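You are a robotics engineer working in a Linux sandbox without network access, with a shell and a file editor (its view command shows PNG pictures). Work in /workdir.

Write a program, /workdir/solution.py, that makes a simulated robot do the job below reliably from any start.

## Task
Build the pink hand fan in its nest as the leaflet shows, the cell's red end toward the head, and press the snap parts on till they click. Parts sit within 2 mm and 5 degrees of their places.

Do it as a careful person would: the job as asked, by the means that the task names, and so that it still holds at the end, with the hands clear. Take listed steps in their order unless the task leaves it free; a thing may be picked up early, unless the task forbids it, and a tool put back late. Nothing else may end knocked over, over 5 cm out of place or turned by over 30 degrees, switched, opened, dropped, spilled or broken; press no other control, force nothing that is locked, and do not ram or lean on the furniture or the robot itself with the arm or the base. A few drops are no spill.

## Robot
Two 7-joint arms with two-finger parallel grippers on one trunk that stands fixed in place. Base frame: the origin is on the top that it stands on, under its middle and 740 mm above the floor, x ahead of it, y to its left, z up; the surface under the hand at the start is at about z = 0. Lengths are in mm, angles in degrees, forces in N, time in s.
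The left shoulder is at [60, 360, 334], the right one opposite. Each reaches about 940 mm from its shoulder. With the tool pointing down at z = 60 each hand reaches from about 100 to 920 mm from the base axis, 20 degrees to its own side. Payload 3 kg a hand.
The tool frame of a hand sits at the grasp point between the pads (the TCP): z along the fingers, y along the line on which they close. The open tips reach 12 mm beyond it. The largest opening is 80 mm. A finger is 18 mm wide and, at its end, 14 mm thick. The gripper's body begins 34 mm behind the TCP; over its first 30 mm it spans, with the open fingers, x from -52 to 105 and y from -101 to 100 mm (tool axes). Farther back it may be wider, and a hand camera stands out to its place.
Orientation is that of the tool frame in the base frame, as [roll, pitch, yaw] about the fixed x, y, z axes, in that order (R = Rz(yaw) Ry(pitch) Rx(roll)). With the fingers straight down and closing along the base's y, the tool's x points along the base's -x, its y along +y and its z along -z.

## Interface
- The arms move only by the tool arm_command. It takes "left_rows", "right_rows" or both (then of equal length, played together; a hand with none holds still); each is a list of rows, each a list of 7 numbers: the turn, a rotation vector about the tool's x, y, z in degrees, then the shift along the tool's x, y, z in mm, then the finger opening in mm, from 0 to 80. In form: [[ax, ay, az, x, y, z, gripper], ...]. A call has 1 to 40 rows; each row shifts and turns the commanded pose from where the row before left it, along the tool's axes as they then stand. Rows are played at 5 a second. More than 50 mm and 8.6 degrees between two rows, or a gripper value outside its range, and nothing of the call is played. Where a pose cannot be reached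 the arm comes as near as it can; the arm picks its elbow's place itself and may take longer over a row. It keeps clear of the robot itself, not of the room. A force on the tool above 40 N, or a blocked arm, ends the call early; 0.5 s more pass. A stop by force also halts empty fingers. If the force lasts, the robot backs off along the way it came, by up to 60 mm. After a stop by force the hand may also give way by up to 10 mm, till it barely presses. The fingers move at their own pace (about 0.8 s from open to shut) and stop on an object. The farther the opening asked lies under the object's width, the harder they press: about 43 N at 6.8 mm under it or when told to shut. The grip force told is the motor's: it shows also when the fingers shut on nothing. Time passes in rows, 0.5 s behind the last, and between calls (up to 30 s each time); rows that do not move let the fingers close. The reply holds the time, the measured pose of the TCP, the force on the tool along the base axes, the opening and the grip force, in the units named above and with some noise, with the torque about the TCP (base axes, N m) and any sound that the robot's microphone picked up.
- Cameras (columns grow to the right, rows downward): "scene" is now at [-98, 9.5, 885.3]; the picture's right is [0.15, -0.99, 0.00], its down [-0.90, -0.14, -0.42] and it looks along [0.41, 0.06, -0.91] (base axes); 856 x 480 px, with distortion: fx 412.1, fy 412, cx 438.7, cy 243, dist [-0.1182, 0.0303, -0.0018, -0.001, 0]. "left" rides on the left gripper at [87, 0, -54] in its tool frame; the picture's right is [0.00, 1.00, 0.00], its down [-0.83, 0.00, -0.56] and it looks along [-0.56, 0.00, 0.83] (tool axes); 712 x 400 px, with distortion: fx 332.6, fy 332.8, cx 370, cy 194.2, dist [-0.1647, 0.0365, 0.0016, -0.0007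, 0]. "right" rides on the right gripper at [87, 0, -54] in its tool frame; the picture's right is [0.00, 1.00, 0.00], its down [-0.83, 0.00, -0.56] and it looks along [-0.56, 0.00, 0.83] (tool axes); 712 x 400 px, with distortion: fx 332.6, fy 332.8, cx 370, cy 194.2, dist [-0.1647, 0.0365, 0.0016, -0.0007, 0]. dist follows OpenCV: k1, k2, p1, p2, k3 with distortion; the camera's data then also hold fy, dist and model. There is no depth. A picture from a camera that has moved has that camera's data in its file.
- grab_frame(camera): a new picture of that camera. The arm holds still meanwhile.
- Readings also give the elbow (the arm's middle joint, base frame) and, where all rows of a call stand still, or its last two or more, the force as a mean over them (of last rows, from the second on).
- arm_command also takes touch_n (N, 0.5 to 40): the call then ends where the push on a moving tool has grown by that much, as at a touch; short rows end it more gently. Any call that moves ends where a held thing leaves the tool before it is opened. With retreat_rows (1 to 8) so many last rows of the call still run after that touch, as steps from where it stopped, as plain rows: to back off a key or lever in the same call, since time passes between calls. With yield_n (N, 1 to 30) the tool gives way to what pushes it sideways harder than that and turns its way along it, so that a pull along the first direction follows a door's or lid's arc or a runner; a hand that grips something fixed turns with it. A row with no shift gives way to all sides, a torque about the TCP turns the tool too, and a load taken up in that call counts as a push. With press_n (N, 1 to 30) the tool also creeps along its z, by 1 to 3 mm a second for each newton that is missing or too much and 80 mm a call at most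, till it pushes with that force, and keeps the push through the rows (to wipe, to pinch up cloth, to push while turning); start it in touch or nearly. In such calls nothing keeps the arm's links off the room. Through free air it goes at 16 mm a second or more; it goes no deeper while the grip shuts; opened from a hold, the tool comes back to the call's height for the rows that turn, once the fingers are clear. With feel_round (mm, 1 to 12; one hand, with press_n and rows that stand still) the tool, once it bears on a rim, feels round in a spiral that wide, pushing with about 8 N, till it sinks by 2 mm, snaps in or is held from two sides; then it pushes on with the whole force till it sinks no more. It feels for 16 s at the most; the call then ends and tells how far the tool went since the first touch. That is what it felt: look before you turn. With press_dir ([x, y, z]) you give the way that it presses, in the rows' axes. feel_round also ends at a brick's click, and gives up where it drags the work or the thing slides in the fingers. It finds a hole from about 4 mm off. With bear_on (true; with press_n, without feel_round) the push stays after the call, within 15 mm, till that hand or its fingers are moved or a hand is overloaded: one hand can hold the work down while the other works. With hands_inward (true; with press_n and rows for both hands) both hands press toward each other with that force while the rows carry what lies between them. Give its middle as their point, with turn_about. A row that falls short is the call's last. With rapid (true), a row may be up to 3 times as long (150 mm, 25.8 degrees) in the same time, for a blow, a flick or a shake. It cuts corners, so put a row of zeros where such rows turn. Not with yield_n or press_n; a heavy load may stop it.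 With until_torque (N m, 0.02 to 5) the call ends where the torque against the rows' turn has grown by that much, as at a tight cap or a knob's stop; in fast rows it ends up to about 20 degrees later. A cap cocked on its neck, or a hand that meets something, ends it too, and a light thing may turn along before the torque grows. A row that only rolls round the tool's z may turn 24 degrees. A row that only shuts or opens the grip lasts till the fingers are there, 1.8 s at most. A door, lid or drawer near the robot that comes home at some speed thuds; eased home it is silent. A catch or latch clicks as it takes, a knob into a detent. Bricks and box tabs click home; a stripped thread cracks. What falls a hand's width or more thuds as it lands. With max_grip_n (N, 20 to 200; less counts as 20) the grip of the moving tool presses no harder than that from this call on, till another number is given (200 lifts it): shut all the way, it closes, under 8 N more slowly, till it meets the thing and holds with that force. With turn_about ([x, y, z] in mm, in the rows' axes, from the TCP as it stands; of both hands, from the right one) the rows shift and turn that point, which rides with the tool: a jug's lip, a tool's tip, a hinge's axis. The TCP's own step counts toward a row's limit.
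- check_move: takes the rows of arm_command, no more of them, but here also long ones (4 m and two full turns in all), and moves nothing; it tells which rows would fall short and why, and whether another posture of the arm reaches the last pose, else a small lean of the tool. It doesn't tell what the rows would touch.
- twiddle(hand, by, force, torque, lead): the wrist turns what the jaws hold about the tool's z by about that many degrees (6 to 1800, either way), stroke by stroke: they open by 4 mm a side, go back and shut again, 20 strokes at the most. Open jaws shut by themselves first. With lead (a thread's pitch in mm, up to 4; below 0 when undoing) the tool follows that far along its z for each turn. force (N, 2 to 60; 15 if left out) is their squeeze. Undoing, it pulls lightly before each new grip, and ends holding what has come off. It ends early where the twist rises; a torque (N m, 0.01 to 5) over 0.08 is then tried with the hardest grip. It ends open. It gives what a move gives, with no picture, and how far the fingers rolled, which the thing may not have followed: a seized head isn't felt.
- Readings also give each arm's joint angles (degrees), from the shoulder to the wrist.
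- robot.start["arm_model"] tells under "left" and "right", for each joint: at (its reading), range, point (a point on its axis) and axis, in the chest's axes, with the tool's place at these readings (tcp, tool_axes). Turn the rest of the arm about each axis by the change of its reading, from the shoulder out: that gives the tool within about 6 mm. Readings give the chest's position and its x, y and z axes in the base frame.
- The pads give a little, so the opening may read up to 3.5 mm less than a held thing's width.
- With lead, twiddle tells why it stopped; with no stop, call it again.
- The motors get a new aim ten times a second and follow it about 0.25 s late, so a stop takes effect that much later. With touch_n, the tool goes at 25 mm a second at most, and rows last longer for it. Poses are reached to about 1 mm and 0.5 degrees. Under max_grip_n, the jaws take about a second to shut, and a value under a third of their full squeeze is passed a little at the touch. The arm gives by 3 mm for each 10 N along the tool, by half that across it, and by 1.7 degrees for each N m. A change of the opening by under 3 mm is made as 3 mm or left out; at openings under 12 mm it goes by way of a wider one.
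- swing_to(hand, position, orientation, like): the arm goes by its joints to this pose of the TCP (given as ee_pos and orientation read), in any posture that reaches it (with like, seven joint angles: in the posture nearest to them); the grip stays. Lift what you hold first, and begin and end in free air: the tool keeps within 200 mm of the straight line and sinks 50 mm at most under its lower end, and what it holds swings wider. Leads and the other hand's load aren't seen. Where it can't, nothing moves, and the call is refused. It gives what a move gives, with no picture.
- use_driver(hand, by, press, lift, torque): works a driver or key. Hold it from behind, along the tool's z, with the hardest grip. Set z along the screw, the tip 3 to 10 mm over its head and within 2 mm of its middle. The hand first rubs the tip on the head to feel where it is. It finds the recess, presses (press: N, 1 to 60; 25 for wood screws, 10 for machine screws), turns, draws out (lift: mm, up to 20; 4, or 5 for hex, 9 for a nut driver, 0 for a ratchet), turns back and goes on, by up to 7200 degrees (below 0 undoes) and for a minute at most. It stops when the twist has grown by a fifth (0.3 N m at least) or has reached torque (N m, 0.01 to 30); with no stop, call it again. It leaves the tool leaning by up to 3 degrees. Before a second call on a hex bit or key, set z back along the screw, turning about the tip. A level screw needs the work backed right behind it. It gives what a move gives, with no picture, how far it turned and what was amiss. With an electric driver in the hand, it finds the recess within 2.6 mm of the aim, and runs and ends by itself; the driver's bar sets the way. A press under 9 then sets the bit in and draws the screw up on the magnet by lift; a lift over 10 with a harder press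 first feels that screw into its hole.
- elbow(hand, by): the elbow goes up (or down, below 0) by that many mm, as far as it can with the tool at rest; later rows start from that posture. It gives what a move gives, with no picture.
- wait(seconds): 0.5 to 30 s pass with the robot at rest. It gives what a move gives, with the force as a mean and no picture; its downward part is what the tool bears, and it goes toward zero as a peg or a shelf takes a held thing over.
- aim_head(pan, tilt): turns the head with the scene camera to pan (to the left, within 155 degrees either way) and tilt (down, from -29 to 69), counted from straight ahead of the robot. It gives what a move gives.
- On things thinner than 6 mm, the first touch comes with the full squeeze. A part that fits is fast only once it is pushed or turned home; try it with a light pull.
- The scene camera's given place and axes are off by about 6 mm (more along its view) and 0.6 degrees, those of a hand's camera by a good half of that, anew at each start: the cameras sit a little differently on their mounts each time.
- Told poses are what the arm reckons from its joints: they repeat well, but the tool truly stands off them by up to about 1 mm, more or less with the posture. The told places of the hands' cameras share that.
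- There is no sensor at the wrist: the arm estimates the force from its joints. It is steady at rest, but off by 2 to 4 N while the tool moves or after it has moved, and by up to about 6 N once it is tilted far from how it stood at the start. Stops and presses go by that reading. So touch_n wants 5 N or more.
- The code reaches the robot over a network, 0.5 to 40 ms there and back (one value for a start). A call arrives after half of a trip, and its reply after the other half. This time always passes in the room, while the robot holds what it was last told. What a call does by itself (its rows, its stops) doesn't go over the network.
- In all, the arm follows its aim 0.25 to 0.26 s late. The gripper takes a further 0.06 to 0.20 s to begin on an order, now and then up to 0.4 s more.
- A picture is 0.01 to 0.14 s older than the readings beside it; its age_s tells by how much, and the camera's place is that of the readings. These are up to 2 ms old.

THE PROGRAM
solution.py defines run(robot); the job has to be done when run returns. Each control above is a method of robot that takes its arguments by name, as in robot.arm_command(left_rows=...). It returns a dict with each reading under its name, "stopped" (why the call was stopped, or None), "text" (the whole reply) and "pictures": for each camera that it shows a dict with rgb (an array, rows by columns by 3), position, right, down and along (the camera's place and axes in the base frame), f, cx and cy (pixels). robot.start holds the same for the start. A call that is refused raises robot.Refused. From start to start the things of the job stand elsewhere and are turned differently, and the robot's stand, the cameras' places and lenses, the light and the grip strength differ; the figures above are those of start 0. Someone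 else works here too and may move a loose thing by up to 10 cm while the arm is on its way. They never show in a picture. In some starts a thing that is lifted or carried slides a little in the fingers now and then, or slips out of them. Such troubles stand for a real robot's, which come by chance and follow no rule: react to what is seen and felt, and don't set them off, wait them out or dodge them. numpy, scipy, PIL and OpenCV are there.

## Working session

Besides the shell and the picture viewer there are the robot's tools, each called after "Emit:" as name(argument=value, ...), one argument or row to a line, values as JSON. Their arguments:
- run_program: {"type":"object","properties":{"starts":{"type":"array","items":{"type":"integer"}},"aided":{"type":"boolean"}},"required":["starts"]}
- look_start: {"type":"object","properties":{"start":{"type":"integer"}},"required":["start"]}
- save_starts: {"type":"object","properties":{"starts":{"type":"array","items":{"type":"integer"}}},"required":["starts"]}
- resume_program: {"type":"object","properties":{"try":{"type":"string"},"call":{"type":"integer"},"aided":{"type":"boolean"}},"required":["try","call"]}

Start 0 reads:
time: 0.0
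left_ee_pos: [506.2, 358.5, 242.5]
left_orientation: [180.0, 0.0, -180.0]
left_force: [0.0, 0.0, 0.0]
left_wrist_torque: [0.0, 0.0, 0.0]
left_grip_width: 80.0
left_finger_force: 0.0
left_joint angles: [-1.0, -10.0, 1.2, 144.5, 0.3, 45.5, -0.1]
left_elbow: [86.2, 359.0, 660.1]
right_ee_pos: [495.4, -133.9, 276.8]
right_orientation: [-180.0, 0.0, 180.0]
right_force: [0.0, 0.0, 0.0]
right_wrist_torque: [0.0, 0.0, 0.0]
right_grip_width: 80.0
right_finger_force: 0.1
right_joint angles: [22.2, -5.8, 5.2, 134.1, 0.7, 51.7, 26.9]
right_elbow: [103.1, -333.9, 657.1]
chest position: [-0.1, 0.1, 334.0]
chest axes: [[1.0, -0.0002, 0.0], [0.0002, 1.0, 0.0], [0.0, 0.0, 1.0]]
head pan, tilt: [8.7, 65.4]
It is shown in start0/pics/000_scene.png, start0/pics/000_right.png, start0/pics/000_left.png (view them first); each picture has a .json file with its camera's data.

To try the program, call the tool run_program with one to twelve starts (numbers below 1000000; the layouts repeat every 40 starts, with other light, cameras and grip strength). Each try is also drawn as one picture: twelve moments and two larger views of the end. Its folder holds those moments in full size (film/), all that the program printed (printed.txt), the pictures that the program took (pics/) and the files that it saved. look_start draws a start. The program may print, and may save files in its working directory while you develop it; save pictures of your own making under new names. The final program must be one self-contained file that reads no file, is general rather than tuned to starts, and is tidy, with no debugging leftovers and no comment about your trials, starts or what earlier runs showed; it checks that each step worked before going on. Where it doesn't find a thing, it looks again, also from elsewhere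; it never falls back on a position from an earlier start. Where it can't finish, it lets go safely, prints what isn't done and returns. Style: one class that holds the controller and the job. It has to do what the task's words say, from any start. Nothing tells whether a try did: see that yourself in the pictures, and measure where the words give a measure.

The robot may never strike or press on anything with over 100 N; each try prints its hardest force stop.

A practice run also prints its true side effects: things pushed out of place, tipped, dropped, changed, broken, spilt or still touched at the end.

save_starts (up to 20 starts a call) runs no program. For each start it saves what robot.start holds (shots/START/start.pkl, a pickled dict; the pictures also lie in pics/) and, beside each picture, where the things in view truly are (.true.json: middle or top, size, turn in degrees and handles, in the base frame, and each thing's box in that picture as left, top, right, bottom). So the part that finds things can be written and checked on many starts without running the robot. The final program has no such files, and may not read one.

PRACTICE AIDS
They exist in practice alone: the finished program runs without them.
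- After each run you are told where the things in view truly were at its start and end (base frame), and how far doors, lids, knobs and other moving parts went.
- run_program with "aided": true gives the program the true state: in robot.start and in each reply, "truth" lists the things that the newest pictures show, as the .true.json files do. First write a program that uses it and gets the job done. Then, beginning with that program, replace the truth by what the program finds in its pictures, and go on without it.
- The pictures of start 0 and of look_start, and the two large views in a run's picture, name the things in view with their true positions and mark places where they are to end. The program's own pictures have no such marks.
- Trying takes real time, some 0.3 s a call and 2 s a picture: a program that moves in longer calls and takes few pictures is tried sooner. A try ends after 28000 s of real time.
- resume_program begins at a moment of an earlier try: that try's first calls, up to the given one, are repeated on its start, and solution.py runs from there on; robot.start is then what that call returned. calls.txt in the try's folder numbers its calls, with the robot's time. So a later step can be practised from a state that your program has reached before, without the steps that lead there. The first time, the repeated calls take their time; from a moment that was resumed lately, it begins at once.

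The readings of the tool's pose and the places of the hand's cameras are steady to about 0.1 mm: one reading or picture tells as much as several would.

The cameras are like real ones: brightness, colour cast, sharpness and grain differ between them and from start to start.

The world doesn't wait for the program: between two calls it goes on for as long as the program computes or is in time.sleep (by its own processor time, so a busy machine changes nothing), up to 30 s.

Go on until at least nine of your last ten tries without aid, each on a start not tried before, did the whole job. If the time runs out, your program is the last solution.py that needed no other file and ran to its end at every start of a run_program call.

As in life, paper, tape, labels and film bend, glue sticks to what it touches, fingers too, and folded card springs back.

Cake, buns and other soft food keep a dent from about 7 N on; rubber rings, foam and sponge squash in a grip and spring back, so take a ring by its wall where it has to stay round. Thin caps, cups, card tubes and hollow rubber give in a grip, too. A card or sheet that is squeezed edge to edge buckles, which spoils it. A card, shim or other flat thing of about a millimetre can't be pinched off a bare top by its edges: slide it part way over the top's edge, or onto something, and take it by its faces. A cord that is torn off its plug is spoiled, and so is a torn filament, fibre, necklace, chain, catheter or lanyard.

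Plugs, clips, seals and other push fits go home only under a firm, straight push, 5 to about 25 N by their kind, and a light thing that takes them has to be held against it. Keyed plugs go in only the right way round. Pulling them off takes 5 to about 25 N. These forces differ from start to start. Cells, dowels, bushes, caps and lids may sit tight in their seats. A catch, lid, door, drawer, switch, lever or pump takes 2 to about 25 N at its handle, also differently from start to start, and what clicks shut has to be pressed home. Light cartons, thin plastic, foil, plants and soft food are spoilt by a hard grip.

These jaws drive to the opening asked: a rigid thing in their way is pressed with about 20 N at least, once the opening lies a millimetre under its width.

```bash
cd /workdir; ls -laR . | head -50; cat start0/pics/*.json; nproc; python3 -c "import cv2, scipy, numpy; print(cv2.__version__, scipy.__version__, numpy.__version__)"
```

```text
.:
total 16
drwxr-xr-x  4 agent agent 4096 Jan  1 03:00 .
drwxr-xr-x 22 root  root  4096 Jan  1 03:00 ..
drwxr-xr-x  2 agent agent 4096 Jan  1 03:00 pics
drwxr-xr-x  3 agent agent 4096 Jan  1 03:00 start0

./pics:
total 8
drwxr-xr-x 2 agent agent 4096 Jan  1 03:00 .
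drwxr-xr-x 4 agent agent 4096 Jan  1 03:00 ..

./start0:
total 12
drwxr-xr-x 3 agent agent 4096 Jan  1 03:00 .
drwxr-xr-x 4 agent agent 4096 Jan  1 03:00 ..
drwxr-xr-x 2 agent agent 4096 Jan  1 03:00 pics

./start0/pics:
total 1224
drwxr-xr-x 2 agent agent   4096 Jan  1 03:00 .
drwxr-xr-x 3 agent agent   4096 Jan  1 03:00 ..
-rw-r--r-- 1 agent agent    273 Jan  1  1970 000_left.json
-rw-r--r-- 1 agent agent 295841 Jan  1  1970 000_left.png
-rw-r--r-- 1 agent agent    274 Jan  1  1970 000_right.json
-rw-r--r-- 1 agent agent 310799 Jan  1  1970 000_right.png
-rw-r--r-- 1 agent agent    270 Jan  1  1970 000_scene.json
-rw-r--r-- 1 agent agent 619997 Jan  1  1970 000_scene.png
{"position": [418.3, 358.7, 296.2], "right": [0.0004, 1.0, -0.0004], "down": [0.8268, -0.0001, 0.5624], "along": [0.5624, -0.0006, -0.8268], "f": 332.6, "cx": 370.0, "cy": 194.2, "fy": 332.8, "dist": [-0.1647, 0.0365, 0.0016, -0.0007, 0], "model": "radial", "age_s": 0.053}{"position": [408.7, -133.9, 329.4], "right": [-0.0003, 1.0, -0.0003], "down": [0.8268, 0.0005, 0.5625], "along": [0.5625, -0.0001, -0.8268], "f": 332.6, "cx": 370.0, "cy": 194.2, "fy": 332.8, "dist": [-0.1647, 0.0365, 0.0016, -0.0007, 0], "model": "radial", "age_s": 0.037}{"position": [-98.0, 9.5, 885.3], "right": [0.1515, -0.9885, 0.0], "down": [-0.8985, -0.1377, -0.4168], "along": [0.412, 0.0632, -0.909], "f": 412.1, "cx": 438.7, "cy": 243.0, "fy": 412.0, "dist": [-0.1182, 0.0303, -0.0018, -0.001, 0], "model": "radial", "age_s": 0.053}2
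4.12.0 1.16.1 2.3.5
```

View /workdir/start0/pics/000_scene.png

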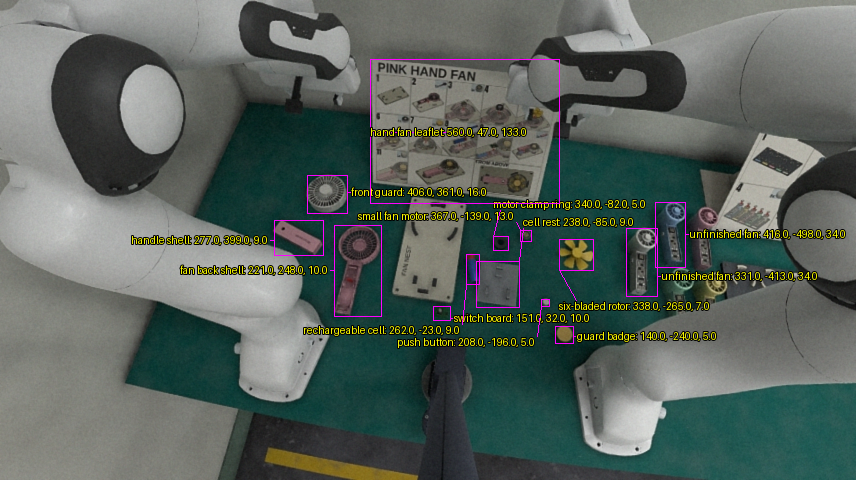

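View /workdir/start0/pics/000_right.png

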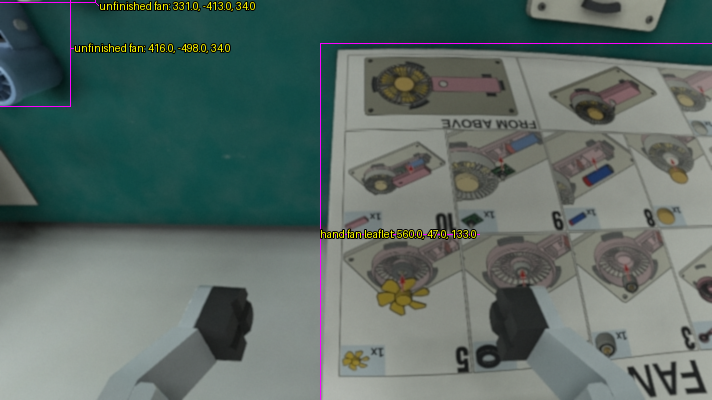

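View /workdir/start0/pics/000_left.png

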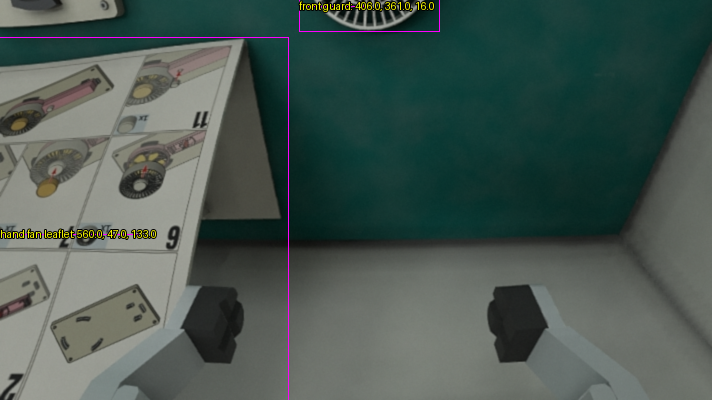

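Emit:
save_starts(
  starts=[0,1,2,3,4,5,6,7,8,9,10,11,12,13,14,15,16,17,18,19],
)

```text
shots/0: start.pkl, pics/000_scene.true.json, pics/000_right.true.json, pics/000_left.true.json
shots/1: start.pkl, pics/000_scene.true.json, pics/000_right.true.json, pics/000_left.true.json
shots/2: start.pkl, pics/000_scene.true.json, pics/000_right.true.json, pics/000_left.true.json
shots/3: start.pkl, pics/000_scene.true.json, pics/000_right.true.json, pics/000_left.true.json
shots/4: start.pkl, pics/000_scene.true.json, pics/000_right.true.json, pics/000_left.true.json
shots/5: start.pkl, pics/000_scene.true.json, pics/000_right.true.json, pics/000_left.true.json
shots/6: start.pkl, pics/000_scene.true.json, pics/000_right.true.json, pics/000_left.true.json
shots/7: start.pkl, pics/000_scene.true.json, pics/000_right.true.json, pics/000_left.true.json
shots/8: start.pkl, pics/000_scene.true.json, pics/000_right.true.json, pics/000_left.true.json
shots/9: start.pkl, pics/000_scene.true.json, pics/000_right.true.json, pics/000_left.true.json
shots/10: start.pkl, pics/000_scene.true.json, pics/000_right.true.json, pics/000_left.true.json
shots/11: start.pkl, pics/000_scene.true.json, pics/000_right.true.json, pics/000_left.true.json
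shots/12: start.pkl, pics/000_scene.true.json, pics/000_right.true.json, pics/000_left.true.json
shots/13: start.pkl, pics/000_scene.true.json, pics/000_right.true.json, pics/000_left.true.json
shots/14: start.pkl, pics/000_scene.true.json, pics/000_right.true.json, pics/000_left.true.json
shots/15: start.pkl, pics/000_scene.true.json, pics/000_right.true.json, pics/000_left.true.json
shots/16: start.pkl, pics/000_scene.true.json, pics/000_right.true.json, pics/000_left.true.json
shots/17: start.pkl, pics/000_scene.true.json, pics/000_right.true.json, pics/000_left.true.json
shots/18: start.pkl, pics/000_scene.true.json, pics/000_right.true.json, pics/000_left.true.json
shots/19: start.pkl, pics/000_scene.true.json, pics/000_right.true.json, pics/000_left.true.json
```

```bash
cd /workdir; ls -R shots | head -40; cat shots/0/pics/*scene.true.json; python3 -c "
import pickle
d=pickle.load(open('shots/0/start.pkl','rb'))
for k,v in d.items():
    if k!='pictures': print(k, repr(v))
print({k:(v if k!='rgb' else v.shape) for k,v in d['pictures']['scene'].items()})
"
```

```text
shots:
0
1
10
11
12
13
14
15
16
17
18
19
2
3
4
5
6
7
8
9

shots/0:
pics
start.pkl

shots/0/pics:
000_left.json
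000_left.png
000_left.true.json
000_right.json
000_right.png
000_right.true.json
000_scene.json
000_scene.png
000_scene.true.json

shots/1:
pics
start.pkl
{"time_s": 0.0, "things": [{"name": "fan back shell", "centre": [221.0, 248.0, 10.0], "size": [96.0, 216.0, 20.0], "yaw": -90.0, "tilt": 0, "foot_top_z": [0.0, 20.0], "box": [334, 225, 381, 316]}, {"name": "small fan motor", "centre": [367.0, -139.0, 13.0], "size": [24.0, 24.0, 25.0], "yaw": 31.0, "tilt": 0, "foot_top_z": [0.0, 25.0], "box": [520, 230, 531, 241]}, {"name": "switch board", "centre": [151.0, 32.0, 10.0], "size": [24.0, 32.0, 20.0], "yaw": -8.0, "tilt": 0, "foot_top_z": [0.0, 20.0], "box": [433, 306, 450, 320]}, {"name": "motor clamp ring", "centre": [340.0, -82.0, 5.0], "size": [34.0, 34.0, 10.0], "yaw": 143.0, "tilt": 0, "foot_top_z": [0.0, 10.0], "box": [493, 236, 508, 250]}, {"name": "six-bladed rotor", "centre": [338.0, -265.0, 7.0], "size": [82.0, 80.0, 14.0], "yaw": 21.0, "tilt": 0, "foot_top_z": [0.0, 14.0], "box": [559, 239, 593, 270]}, {"name": "front guard", "centre": [406.0, 361.0, 16.0], "size": [96.0, 96.0, 32.0], "yaw": -105.0, "tilt": 0, "foot_top_z": [0.0, 32.0], "box": [307, 175, 347, 213]}, {"name": "guard badge", "centre": [140.0, -240.0, 5.0], "size": [36.0, 36.0, 10.0], "yaw": 80.0, "tilt": 0, "foot_top_z": [0.0, 10.0], "box": [555, 326, 573, 343]}, {"name": "rechargeable cell", "centre": [262.0, -23.0, 9.0], "size": [18.0, 65.0, 18.0], "yaw": 106.0, "tilt": 151, "foot_top_z": [-3.0, 21.0], "box": [466, 254, 479, 284]}, {"name": "handle shell", "centre": [277.0, 399.0, 9.0], "size": [34.0, 119.0, 17.0], "yaw": -19.0, "tilt": 0, "foot_top_z": [0.0, 17.0], "box": [274, 220, 323, 255]}, {"name": "push button", "centre": [208.0, -196.0, 5.0], "size": [15.0, 15.0, 9.0], "yaw": -66.0, "tilt":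 0, "foot_top_z": [0.0, 9.0], "box": [541, 299, 549, 306]}, {"name": "hand fan leaflet", "centre": [560.0, 47.0, 133.0], "size": [420.0, 193.0, 265.0], "yaw": -89.0, "tilt": 0, "foot_top_z": [0.0, 265.0], "box": [370, 59, 559, 203]}, {"name": "cell rest", "centre": [238.0, -85.0, 9.0], "size": [90.0, 100.0, 18.0], "yaw": -90.0, "tilt": 0, "foot_top_z": [0.0, 18.0], "box": [476, 261, 519, 307]}, {"name": "unfinished fan", "centre": [331.0, -413.0, 34.0], "size": [52.0, 146.0, 68.0], "yaw": -93.0, "tilt": 0, "foot_top_z": [0.0, 68.0], "box": [626, 228, 657, 296]}, {"name": "unfinished fan", "centre": [416.0, -498.0, 34.0], "size": [52.0, 146.0, 68.0], "yaw": -87.0, "tilt": 0, "foot_top_z": [0.0, 68.0], "box": [655, 202, 685, 267]}]}stopped None
text 'time: 0.0\nleft_ee_pos: [506.2, 358.5, 242.5]\nleft_orientation: [180.0, 0.0, -180.0]\nleft_force: [0.0, 0.0, 0.0]\nleft_wrist_torque: [0.0, 0.0, 0.0]\nleft_grip_width: 80.0\nleft_finger_force: 0.0\nleft_joint angles: [-1.0, -10.0, 1.2, 144.5, 0.3, 45.5, -0.1]\nleft_elbow: [86.2, 359.0, 660.1]\nright_ee_pos: [495.4, -133.9, 276.8]\nright_orientation: [-180.0, 0.0, 180.0]\nright_force: [0.0, 0.0, 0.0]\nright_wrist_torque: [0.0, 0.0, 0.0]\nright_grip_width: 80.0\nright_finger_force: 0.1\nright_joint angles: [22.2, -5.8, 5.2, 134.1, 0.7, 51.7, 26.9]\nright_elbow: [103.1, -333.9, 657.1]\nchest position: [-0.1, 0.1, 334.0]\nchest axes: [[1.0, -0.0002, 0.0], [0.0002, 1.0, 0.0], [0.0, 0.0, 1.0]]\nhead pan, tilt: [8.7, 65.4]'
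time 0.0
left_ee_pos [506.2, 358.5, 242.5]
left_orientation [180.0, 0.0, -180.0]
left_force [0.0, 0.0, 0.0]
left_wrist_torque [0.0, 0.0, 0.0]
left_grip_width 80.0
left_finger_force 0.0
left_joint angles [-1.0, -10.0, 1.2, 144.5, 0.3, 45.5, -0.1]
left_elbow [86.2, 359.0, 660.1]
right_ee_pos [495.4, -133.9, 276.8]
right_orientation [-180.0, 0.0, 180.0]
right_force [0.0, 0.0, 0.0]
right_wrist_torque [0.0, 0.0, 0.0]
right_grip_width 80.0
right_finger_force 0.1
right_joint angles [22.2, -5.8, 5.2, 134.1, 0.7, 51.7, 26.9]
right_elbow [103.1, -333.9, 657.1]
chest position [-0.1, 0.1, 334.0]
chest axes [[1.0, -0.0002, 0.0], [0.0002, 1.0, 0.0], [0.0, 0.0, 1.0]]
head pan, tilt [8.7, 65.4]
arm_model {'left': {'at': [-1.0, -10.04, 1.17, 144.49, 0.28, 45.53, -0.06], 'range': [[-164.0, 164.0], [-99.0, 99.0], [-164.0, 164.0], [6.0, 174.0], [-164.0, 164.0], [-33.0, 179.0], [-209.0, 119.0]], 'point': [[60.0, 360.0, 0.0], [60.0, 360.0, 0.0], [4.9, 359.0, 311.2], [86.2, 358.8, 325.6], [418.1, 358.6, 115.5], [418.1, 358.6, 115.5], [506.1, 358.7, 8.6]], 'axis': [[0.0, 0.0, -1.0], [-0.0175, 0.9998, 0.0], [0.1742, 0.0031, -0.9847], [0.0026, 1.0, 0.0036], [-0.7138, -0.0006, 0.7003], [-0.0008, 1.0, 0.0001], [-0.0002, -0.0001, 1.0]], 'slides': [False, False, False, False, False, False, False], 'tcp': [506.1, 358.7, -91.4], 'tool_axes': [[-1.0, 0.0002, -0.0002], [0.0002, 1.0, 0.0001], [0.0002, 0.0001, -1.0]]}, 'right': {'at': [22.21, -5.83, 5.19, 134.07, 0.66, 51.73, 26.95], 'range': [[-164.0, 164.0], [-99.0, 99.0], [-164.0, 164.0], [6.0, 174.0], [-164.0, 164.0], [-33.0, 179.0], [-209.0, 119.0]], 'point': [[60.0, -360.0, 0.0], [60.0, -360.0, 0.0], [30.3, -372.1, 314.4], [103.1, -334.3, 322.7], [417.0, -173.6, 149.7], [417.0, -173.6, 149.7], [495.4, -133.7, 42.8]], 'axis': [[0.0, 0.0, 1.0], [-0.3781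, 0.9258, 0.0], [-0.0941, -0.0384, 0.9948], [-0.4599, 0.8879, -0.0092], [0.6999, 0.356, -0.6192], [-0.4535, 0.8912, -0.0002], [0.0003, 0.0, -1.0]], 'slides': [False, False, False, False, False, False, False], 'tcp': [495.4, -133.7, -57.2], 'tool_axes': [[-1.0, -0.0004, -0.0003], [-0.0004, 1.0, 0.0], [0.0003, 0.0, -1.0]]}}
{'position': array([-98. ,   9.5, 885.3]), 'right': array([ 0.1515, -0.9885,  0.    ]), 'down': array([-0.8985, -0.1377, -0.4168]), 'along': array([ 0.412 ,  0.0632, -0.909 ]), 'f': 412.1, 'cx': 438.7, 'cy': 243.0, 'fy': 412.0, 'dist': array([-0.1182,  0.0303, -0.0018, -0.001 ,  0.    ]), 'model': 'radial', 'age_s': 0.053, 'rgb': (480, 856, 3)}
```

Emit:
save_starts(
  starts=[20,21,22,23,24,25,26,27,28,29,30,31,32,33,34,35,36,37,38,39],
)

```text
shots/20: start.pkl, pics/000_scene.true.json, pics/000_right.true.json, pics/000_left.true.json
shots/21: start.pkl, pics/000_scene.true.json, pics/000_right.true.json, pics/000_left.true.json
shots/22: start.pkl, pics/000_scene.true.json, pics/000_right.true.json, pics/000_left.true.json
shots/23: start.pkl, pics/000_scene.true.json, pics/000_right.true.json, pics/000_left.true.json
shots/24: start.pkl, pics/000_scene.true.json, pics/000_right.true.json, pics/000_left.true.json
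shots/25: start.pkl, pics/000_scene.true.json, pics/000_right.true.json, pics/000_left.true.json
shots/26: start.pkl, pics/000_scene.true.json, pics/000_right.true.json, pics/000_left.true.json
shots/27: start.pkl, pics/000_scene.true.json, pics/000_right.true.json, pics/000_left.true.json
shots/28: start.pkl, pics/000_scene.true.json, pics/000_right.true.json, pics/000_left.true.json
shots/29: start.pkl, pics/000_scene.true.json, pics/000_right.true.json, pics/000_left.true.json
shots/30: start.pkl, pics/000_scene.true.json, pics/000_right.true.json, pics/000_left.true.json
shots/31: start.pkl, pics/000_scene.true.json, pics/000_right.true.json, pics/000_left.true.json
shots/32: start.pkl, pics/000_scene.true.json, pics/000_right.true.json, pics/000_left.true.json
shots/33: start.pkl, pics/000_scene.true.json, pics/000_right.true.json, pics/000_left.true.json
shots/34: start.pkl, pics/000_scene.true.json, pics/000_right.true.json, pics/000_left.true.json
shots/35: start.pkl, pics/000_scene.true.json, pics/000_right.true.json, pics/000_left.true.json
shots/36: start.pkl, pics/000_scene.true.json, pics/000_right.true.json, pics/000_left.true.json
shots/37: start.pkl, pics/000_scene.true.json, pics/000_right.true.json, pics/000_left.true.json
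shots/38: start.pkl, pics/000_scene.true.json, pics/000_right.true.json, pics/000_left.true.json
shots/39: start.pkl, pics/000_scene.true.json, pics/000_right.true.json, pics/000_left.true.json
```

```bash
cd /workdir; python3 -c "
import json,pickle,numpy as np
from PIL import Image
names={}
for s in range(40):
    t=json.load(open(f'shots/{s}/pics/000_scene.true.json'))
    for th in t['things']:
        names.setdefault(th['name'],[]).append((s,th['centre'],th['size'],th['yaw'],th['tilt']))
for n,v in names.items():
    print(n,len(v))
    if len(v)>25:
      print('  ',set(tuple(x[2]) for x in v))
      print('  ',' '.join('%d:(%d,%d,%d|%d,%d)'%(x[0],*x[1],x[3],x[4]) for x in v))
for k in range(5):
    ims=[pickle.load(open(f'shots/{s}/start.pkl','rb'))['pictures']['scene']['rgb'] for s in range(k*8,k*8+8)]
    Image.fromarray(np.vstack([np.hstack(ims[i:i+2]) for i in range(0,8,2)])).save(f'pics/m{k}.png')
"
```

```text
fan back shell 40
   {(96.0, 216.0, 20.0)}
   0:(221,248,10|-90,0) 1:(292,598,10|92,0) 2:(349,194,10|86,0) 3:(366,215,10|-85,0) 4:(267,193,10|-97,0) 5:(255,537,10|-85,0) 6:(244,68,10|-63,0) 7:(371,79,10|-98,0) 8:(328,114,10|-102,0) 9:(361,213,10|-102,0) 10:(307,236,10|-82,0) 11:(373,203,10|-93,0) 12:(364,71,10|-107,0) 13:(289,215,10|-111,0) 14:(373,150,10|-90,0) 15:(354,202,10|-72,0) 16:(362,55,10|-96,0) 17:(227,223,10|-76,0) 18:(513,301,10|26,0) 19:(356,191,10|-90,0) 20:(319,152,10|-94,0) 21:(313,530,10|-92,0) 22:(379,176,10|-84,0) 23:(343,254,10|-79,0) 24:(299,273,10|-83,0) 25:(358,191,10|-86,0) 26:(368,74,10|-88,0) 27:(336,606,10|82,0) 28:(359,306,10|-175,0) 29:(229,160,10|-94,0) 30:(313,295,10|-90,0) 31:(235,191,10|78,0) 32:(364,175,10|-174,0) 33:(122,91,10|-2,0) 34:(349,191,10|-88,0) 35:(350,201,10|-99,0) 36:(358,110,10|-86,0) 37:(379,201,10|-98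,0) 38:(355,163,10|103,0) 39:(345,166,10|61,0)
small fan motor 38
   {(24.0, 24.0, 25.0)}
   0:(367,-139,13|31,0) 1:(201,20,13|104,0) 2:(406,-166,13|-104,0) 3:(104,-220,13|-98,0) 4:(184,-254,13|-90,0) 5:(379,152,13|159,0) 6:(97,-104,13|-176,0) 7:(441,-237,13|75,0) 8:(380,-349,13|98,0) 9:(412,-299,13|78,0) 10:(357,-206,13|-144,0) 11:(383,-315,13|179,0) 12:(459,-219,13|113,0) 13:(79,-145,13|157,0) 14:(165,-224,13|-13,0) 15:(177,-11,13|-102,0) 16:(311,-335,13|-90,0) 17:(59,-153,13|-37,0) 18:(415,-170,13|-100,0) 19:(196,54,13|171,0) 20:(118,-174,13|-112,0) 21:(340,49,13|12,0) 22:(194,-5,13|111,0) 23:(414,-82,13|-99,0) 24:(166,-115,13|106,0) 25:(130,-263,13|-141,0) 26:(381,-231,13|59,0) 28:(389,-145,13|-129,0) 29:(397,159,13|178,0) 31:(394,-91,13|146,0) 32:(259,164,13|-64,0) 33:(278,46,13|-86,0) 34:(487,-73,13|-18,0) 35:(353,-401,13|-113,0) 36:(215,-374,13|-65,0) 37:(382,-161,13|-162,0) 38:(203,-200,13|156,0) 39:(104,-165,13|103,0)
switch board 40
   {(24.0, 32.0, 20.0)}
   0:(151,32,10|-8,0) 1:(189,495,10|-96,0) 2:(423,-291,10|19,0) 3:(257,-257,10|-152,0) 4:(368,-349,16|-122,24) 5:(346,64,10|50,0) 6:(286,-319,10|119,0) 7:(269,-375,10|132,0) 8:(452,-212,10|-141,0) 9:(217,-228,10|97,0) 10:(307,-262,10|-88,0) 11:(350,-260,10|112,0) 12:(487,-373,10|88,0) 13:(331,90,20|162,0) 14:(392,-140,20|140,0) 15:(474,-227,10|118,0) 16:(200,-8,10|129,0) 17:(165,26,16|167,29) 18:(310,-355,10|-134,0) 19:(387,-139,13|-71,11) 20:(345,-116,10|83,0) 21:(280,407,17|138,23) 22:(341,-333,10|46,0) 23:(241,-218,20|-56,0) 24:(308,-251,10|131,0) 25:(208,170,10|-58,0) 26:(468,-272,10|148,0) 27:(262,237,14|73,13) 28:(388,30,20|-29,0) 29:(336,3,20|32,0) 30:(267,-243,10|-28,0) 31:(378,-273,10|130,0) 32:(323,-295,10|0,0) 33:(322,-434,10|-174,0) 34:(254,-203,10|-115,0) 35:(201,-73,10|159,0) 36:(199,17,10|-47,0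) 37:(382,-359,10|-110,0) 38:(264,-143,10|-100,0) 39:(223,-266,10|60,0)
motor clamp ring 39
   {(34.0, 34.0, 10.0)}
   0:(340,-82,5|143,0) 1:(413,218,5|90,0) 2:(465,-138,5|31,0) 3:(423,-330,5|14,0) 4:(47,-85,5|50,0) 5:(463,161,5|-54,0) 6:(391,-281,5|158,0) 7:(404,-169,5|-153,0) 8:(149,-139,5|32,0) 9:(425,-78,5|73,0) 10:(392,-24,5|-104,0) 11:(340,-230,5|-40,0) 12:(276,-334,5|-137,0) 13:(226,-241,5|166,0) 14:(389,-141,5|-117,0) 15:(498,-296,5|95,0) 16:(92,-185,5|-179,0) 17:(379,-70,5|-111,0) 19:(244,-352,5|130,0) 20:(380,-180,5|97,0) 21:(63,83,5|58,0) 22:(156,-156,5|75,0) 23:(445,-195,5|-29,0) 24:(115,44,5|-153,0) 25:(563,-244,5|42,0) 26:(568,-427,5|113,0) 27:(355,16,5|-71,0) 28:(131,18,5|164,0) 29:(398,-193,5|-58,0) 30:(367,-191,5|55,0) 31:(98,-179,5|162,0) 32:(12,-80,5|-75,0) 33:(396,-232,5|19,0) 34:(193,-208,5|-95,0) 35:(168,-136,5|-37,0) 36:(199,-253,5|-32,0) 37:(174,-332,5|118,0) 38:(260,-328,5|-120,0) 39:(440,-322,5|-118,0)
six-bladed rotor 40
   {(82.0, 80.0, 14.0)}
   0:(338,-265,7|21,0) 1:(386,119,7|-103,0) 2:(242,-289,7|-57,0) 3:(294,-320,7|-110,0) 4:(321,-243,7|18,0) 5:(407,-30,7|-5,0) 6:(322,-397,7|-91,0) 7:(363,-359,7|86,0) 8:(492,-431,7|73,0) 9:(550,-281,7|82,0) 10:(42,-204,7|-46,0) 11:(125,-150,7|29,0) 12:(570,-372,7|-121,0) 13:(471,-288,7|-75,0) 14:(541,-281,7|-175,0) 15:(127,-233,7|5,0) 16:(361,-415,7|-96,0) 17:(322,-209,7|-51,0) 18:(499,-385,7|152,0) 19:(433,-346,7|17,0) 20:(335,-390,7|110,0) 21:(566,45,7|160,0) 22:(474,-228,7|-79,0) 23:(583,-264,7|99,0) 24:(422,-45,7|117,0) 25:(146,-56,7|-12,0) 26:(468,-375,7|-160,0) 27:(556,118,7|-12,0) 28:(301,-313,7|-87,0) 29:(341,-349,7|11,0) 30:(219,-269,7|-67,0) 31:(439,-297,7|-18,0) 32:(381,-409,7|151,0) 33:(528,-384,7|-106,0) 34:(236,-307,7|156,0) 35:(439,-252,7|-67,1) 36:(345,-397,7|35,0) 37:(558,-292,7|-104,0)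 38:(368,-355,7|131,0) 39:(321,-325,7|-176,0)
front guard 40
   {(96.0, 96.0, 32.0)}
   0:(406,361,16|-105,0) 1:(421,842,16|-20,0) 2:(234,328,16|68,0) 3:(538,393,16|-160,0) 4:(505,345,16|-177,0) 5:(377,731,16|35,0) 6:(345,330,16|65,0) 7:(422,219,16|175,0) 8:(517,267,16|-135,0) 9:(466,361,16|-76,0) 10:(373,409,16|-30,0) 11:(456,390,16|-167,0) 12:(406,220,16|-97,0) 13:(266,426,16|-166,0) 14:(447,413,16|-136,0) 15:(590,398,16|-133,0) 16:(432,252,16|-131,0) 17:(487,422,16|112,0) 18:(315,312,16|-98,0) 19:(604,365,16|-96,0) 20:(380,350,16|-14,0) 21:(449,702,16|-92,0) 22:(241,363,16|-143,0) 23:(453,451,16|21,0) 24:(491,475,16|-93,0) 25:(522,414,16|-87,0) 26:(492,293,16|173,0) 27:(508,816,16|53,0) 28:(493,377,16|74,0) 29:(485,328,16|160,0) 30:(320,547,16|104,0) 31:(609,357,16|-163,0) 32:(372,383,16|127,0) 33:(404,88,16|-87,0) 34:(478,345,16|-69,0) 35:(328,412,16|-16,0) 36:(457,242,16|92,0) 37:(503,417,16|38,0) 38:(486,397,16|175,0) 39:(298,348,16|-36,0)
guard badge 40
   {(36.0, 36.0, 10.0)}
   0:(140,-240,5|80,0) 1:(58,188,5|-56,0) 2:(174,-123,5|18,0) 3:(407,-227,5|151,0) 4:(259,-343,5|-112,0) 5:(115,90,5|-126,0) 6:(536,-385,5|-79,0) 7:(309,-456,5|-163,0) 8:(178,-234,5|38,0) 9:(137,-80,5|129,0) 10:(113,25,5|-159,0) 11:(217,-302,5|60,0) 12:(416,-363,5|106,0) 13:(424,-169,5|-58,0) 14:(307,-354,5|10,0) 15:(359,-223,5|-113,0) 16:(487,-323,5|-94,0) 17:(56,-237,5|-179,0) 18:(424,-279,5|8,0) 19:(227,-164,5|-111,0) 20:(519,-299,5|118,0) 21:(123,170,5|-30,0) 22:(298,-341,5|56,0) 23:(245,-203,5|89,0) 24:(217,-257,5|-108,0) 25:(307,-348,5|127,0) 26:(307,-420,5|56,0) 27:(166,140,5|108,0) 28:(394,-82,5|-180,0) 29:(158,-221,5|-22,0) 30:(154,39,5|-160,0) 31:(231,-308,5|144,0) 32:(397,-130,5|-131,0) 33:(477,-231,5|-108,0) 34:(163,-2,5|-107,0) 35:(349,-337,5|83,0) 36:(157,-85,5|171,0) 37:(463,-190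,5|81,0) 38:(177,103,5|-90,0) 39:(13,-206,5|162,0)
rechargeable cell 39
   {(18.0, 65.0, 18.0)}
   0:(262,-23,9|106,151) 1:(436,282,9|45,0) 2:(331,-30,19|167,0) 3:(396,26,19|-65,0) 4:(343,-100,9|178,0) 5:(124,6,9|99,0) 7:(422,-70,19|22,0) 8:(474,-119,19|167,11) 9:(290,-384,9|-91,0) 10:(361,-87,9|-43,0) 11:(346,-10,19|-162,0) 12:(104,-165,9|-29,0) 13:(311,11,19|10,0) 14:(304,-91,12|-13,13) 15:(410,44,19|96,0) 16:(423,-217,9|-126,0) 17:(312,78,19|-74,0) 18:(322,-446,9|-16,0) 19:(262,-21,19|-140,0) 20:(385,-249,9|-27,0) 21:(137,492,9|134,0) 22:(426,-112,9|109,0) 23:(166,-64,9|141,0) 24:(199,80,9|-178,0) 25:(327,-66,9|109,0) 26:(198,-106,14|-93,68) 27:(339,379,19|-176,0) 28:(109,-257,9|-90,0) 29:(435,-7,19|-24,0) 30:(453,3,9|148,0) 31:(294,-278,9|-177,0) 32:(266,-370,9|-106,0) 33:(210,-264,14|-5,79) 34:(436,85,19|171,0) 35:(404,-209,9|169,9) 36:(108,-136,9|-176,0) 37:(358,-249,9|-9,0) 38:(411,-108,9|64,93) 39:(345,-208,9|133,0)
handle shell 39
   {(34.0, 119.0, 17.0)}
   0:(277,399,9|-19,0) 1:(156,733,9|-35,0) 2:(554,366,9|-55,0) 3:(361,375,9|-18,0) 4:(44,191,9|-49,0) 5:(472,603,9|99,0) 6:(284,209,9|-89,0) 7:(140,211,9|100,0) 8:(221,279,9|-156,0) 9:(261,352,9|-124,0) 10:(27,206,9|10,0) 11:(308,384,9|-175,0) 12:(233,255,9|73,0) 13:(531,375,9|-129,0) 14:(175,218,9|-121,0) 15:(375,362,9|-180,0) 16:(188,200,9|-168,0) 17:(307,403,9|-171,0) 18:(155,-123,9|-170,0) 19:(420,353,9|22,0) 20:(189,291,9|180,0) 21:(177,657,9|142,0) 22:(176,179,9|-7,0) 23:(259,397,9|0,0) 24:(300,497,9|139,0) 25:(287,329,9|-87,0) 26:(198,221,9|-95,0) 28:(152,233,9|26,0) 29:(302,306,9|-19,0) 30:(290,402,9|-75,0) 31:(327,316,9|83,0) 32:(232,328,9|-154,0) 33:(309,168,9|-9,0) 34:(242,359,9|60,0) 35:(144,154,9|-144,0) 36:(314,274,9|-144,0) 37:(207,297,9|-177,0) 38:(281,334,9|7,0) 39:(59,130,9|61,0)
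push button 37
   {(15.0, 15.0, 9.0)}
   0:(208,-196,5|-66,0) 1:(160,157,5|-120,0) 3:(455,-107,5|-35,0) 5:(423,235,5|5,0) 6:(89,-238,5|168,0) 7:(478,-175,5|-63,0) 8:(383,-215,5|-61,0) 9:(191,84,5|25,0) 10:(381,-279,5|60,0) 11:(485,-213,5|-158,0) 12:(315,-434,5|48,0) 13:(186,103,5|53,0) 14:(130,-93,5|-148,0) 15:(452,-114,5|-137,0) 16:(180,-89,5|-146,0) 17:(408,-338,5|129,0) 18:(410,-392,5|124,0) 19:(466,-183,5|17,0) 20:(152,-297,5|-110,0) 21:(133,70,5|-47,0) 22:(296,-64,5|166,0) 23:(141,-145,5|-125,0) 24:(426,-222,5|144,0) 25:(404,-271,5|-164,0) 26:(196,-147,5|-30,0) 27:(347,247,5|-170,0) 28:(460,-148,5|-3,0) 29:(212,-283,5|18,0) 30:(431,-67,5|-94,0) 31:(161,-169,5|5,0) 32:(245,-297,5|176,0) 33:(378,-311,5|-58,0) 34:(414,-367,5|18,0) 35:(183,30,5|-44,0) 37:(436,-102,5|-142,0) 38:(476,-184,5|92,0) 39:(139,15,5|139,0)
hand fan leaflet 40
   {(420.0, 193.0, 265.0)}
   0:(560,47,133|-89,0) 1:(594,402,133|-89,0) 2:(619,21,133|-91,0) 3:(610,54,133|-88,0) 4:(519,30,133|-90,0) 5:(627,330,133|-90,0) 6:(550,-62,133|-89,0) 7:(623,-60,133|-90,0) 8:(627,-70,133|-90,0) 9:(627,30,133|-90,0) 10:(556,70,133|-88,0) 11:(613,30,133|-92,0) 12:(627,-70,133|-90,0) 13:(608,31,133|-87,0) 14:(609,53,133|-86,0) 15:(607,40,133|-86,0) 16:(627,-70,133|-90,0) 17:(557,77,133|-88,0) 18:(627,-70,133|-90,0) 19:(598,-32,133|-89,0) 20:(577,-20,133|-90,0) 21:(618,351,133|-89,0) 22:(617,68,133|-89,0) 23:(595,46,133|-91,0) 24:(623,116,133|-90,0) 25:(600,45,133|-93,0) 26:(617,-2,133|-88,0) 27:(627,430,133|-90,0) 28:(627,30,133|-90,0) 29:(627,30,133|-90,0) 30:(617,89,133|-88,0) 31:(627,30,133|-90,0) 32:(550,39,133|-91,0) 33:(627,-70,133|-90,0) 34:(627,30,133|-90,0) 35:(593,39,133|-89,0) 36:(615,-77,133|-90,0) 37:(620,24,133|-90,0) 38:(620,22,133|-90,0) 39:(577,-20,133|-90,0)
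cell rest 25
unfinished fan 113
   {(52.0, 146.0, 68.0)}
   0:(331,-413,34|-93,0) 0:(416,-498,34|-87,0) 1:(381,-63,34|-93,0) 1:(466,-147,34|-87,0) 1:(466,-228,34|-92,0) 1:(291,-149,34|-85,0) 2:(381,-463,34|-93,0) 3:(381,-463,34|-93,0) 3:(466,-548,34|-87,0) 3:(291,-549,34|-85,0) 3:(466,-628,34|-92,0) 4:(366,-547,34|-87,0) 4:(281,-463,34|-93,0) 4:(366,-628,34|-92,0) 4:(191,-549,34|-85,0) 5:(381,-163,34|-93,0) 5:(466,-247,34|-87,0) 5:(291,-249,34|-85,0) 5:(466,-328,34|-92,0) 6:(331,-563,34|-93,0) 6:(416,-647,34|-87,0) 6:(416,-728,34|-92,0) 6:(241,-649,34|-85,0) 6:(241,-722,34|-94,0) 7:(381,-563,34|-93,0) 7:(466,-648,34|-87,0) 7:(291,-649,34|-85,0) 7:(466,-728,34|-92,0) 8:(381,-563,34|-93,0) 8:(466,-647,34|-87,0) 8:(291,-649,34|-85,0) 9:(381,-463,34|-93,0) 10:(331,-413,34|-93,0) 10:(416,-498,34|-87,0) 11:(381,-463,34|-93,0) 11:(466,-547,34|-87,0) 11:(291,-549,34|-85,0) 11:(466,-628,34|-92,0) 12:(381,-563,34|-93,0) 12:(466,-647,34|-87,0) 12:(291,-649,34|-85,0) 12:(466,-728,34|-92,0) 12:(291,-722,34|-94,0) 14:(381,-463,34|-93,0) 14:(466,-547,34|-87,0) 14:(466,-628,34|-92,0) 14:(291,-549,34|-85,0) 15:(381,-463,34|-93,0) 15:(466,-547,34|-87,0) 16:(381,-563,34|-93,0) 16:(466,-647,34|-87,0) 16:(291,-649,34|-85,0) 16:(466,-728,34|-92,0) 17:(331,-413,34|-93,0) 18:(381,-563,34|-93,0) 18:(466,-647,34|-87,0) 18:(291,-649,34|-85,0) 18:(466,-728,34|-92,0) 19:(381,-463,34|-93,0) 19:(466,-548,34|-87,0) 20:(331,-513,34|-93,0) 20:(416,-597,34|-87,0) 21:(381,-163,34|-93,0) 21:(466,-248,34|-87,0) 22:(381,-463,34|-93,0) 22:(466,-547,34|-87,0) 22:(291,-549,34|-85,0) 22:(466,-628,34|-92,0) 22:(291,-622,34|-94,0) 23:(381,-413,34|-93,0) 23:(466,-498,34|-87,0) 23:(291,-499,34|-85,0) 23:(466,-578,34|-92,0) 24:(381,-363,34|-93,0) 25:(381,-463,34|-93,0) 26:(381,-563,34|-93,0) 26:(466,-647,34|-87,0) 26:(466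,-728,34|-92,0) 26:(291,-649,34|-85,0) 26:(291,-722,34|-94,0) 27:(466,-148,34|-87,0) 27:(381,-63,34|-93,0) 27:(466,-228,34|-92,0) 28:(381,-463,34|-93,0) 29:(381,-463,34|-93,0) 29:(466,-547,34|-87,0) 31:(381,-463,34|-93,0) 31:(466,-547,34|-87,0) 31:(466,-628,34|-92,0) 31:(291,-549,34|-85,0) 32:(416,-597,34|-87,0) 32:(331,-513,34|-93,0) 33:(381,-563,34|-93,0) 33:(291,-649,34|-85,0) 33:(466,-647,34|-87,0) 34:(381,-463,34|-93,0) 34:(466,-547,34|-87,0) 35:(381,-463,34|-93,0) 35:(466,-547,34|-87,0) 35:(466,-628,34|-92,0) 35:(291,-549,34|-85,0) 36:(381,-513,34|-93,0) 36:(466,-597,34|-87,0) 37:(381,-463,34|-93,0) 37:(466,-548,34|-87,0) 37:(291,-549,34|-85,0) 37:(466,-628,34|-92,0) 38:(381,-463,34|-93,0) 39:(331,-513,34|-93,0) 39:(416,-597,34|-87,0) 39:(416,-678,34|-92,0) 39:(241,-599,34|-85,0) 39:(241,-672,34|-94,0)
```

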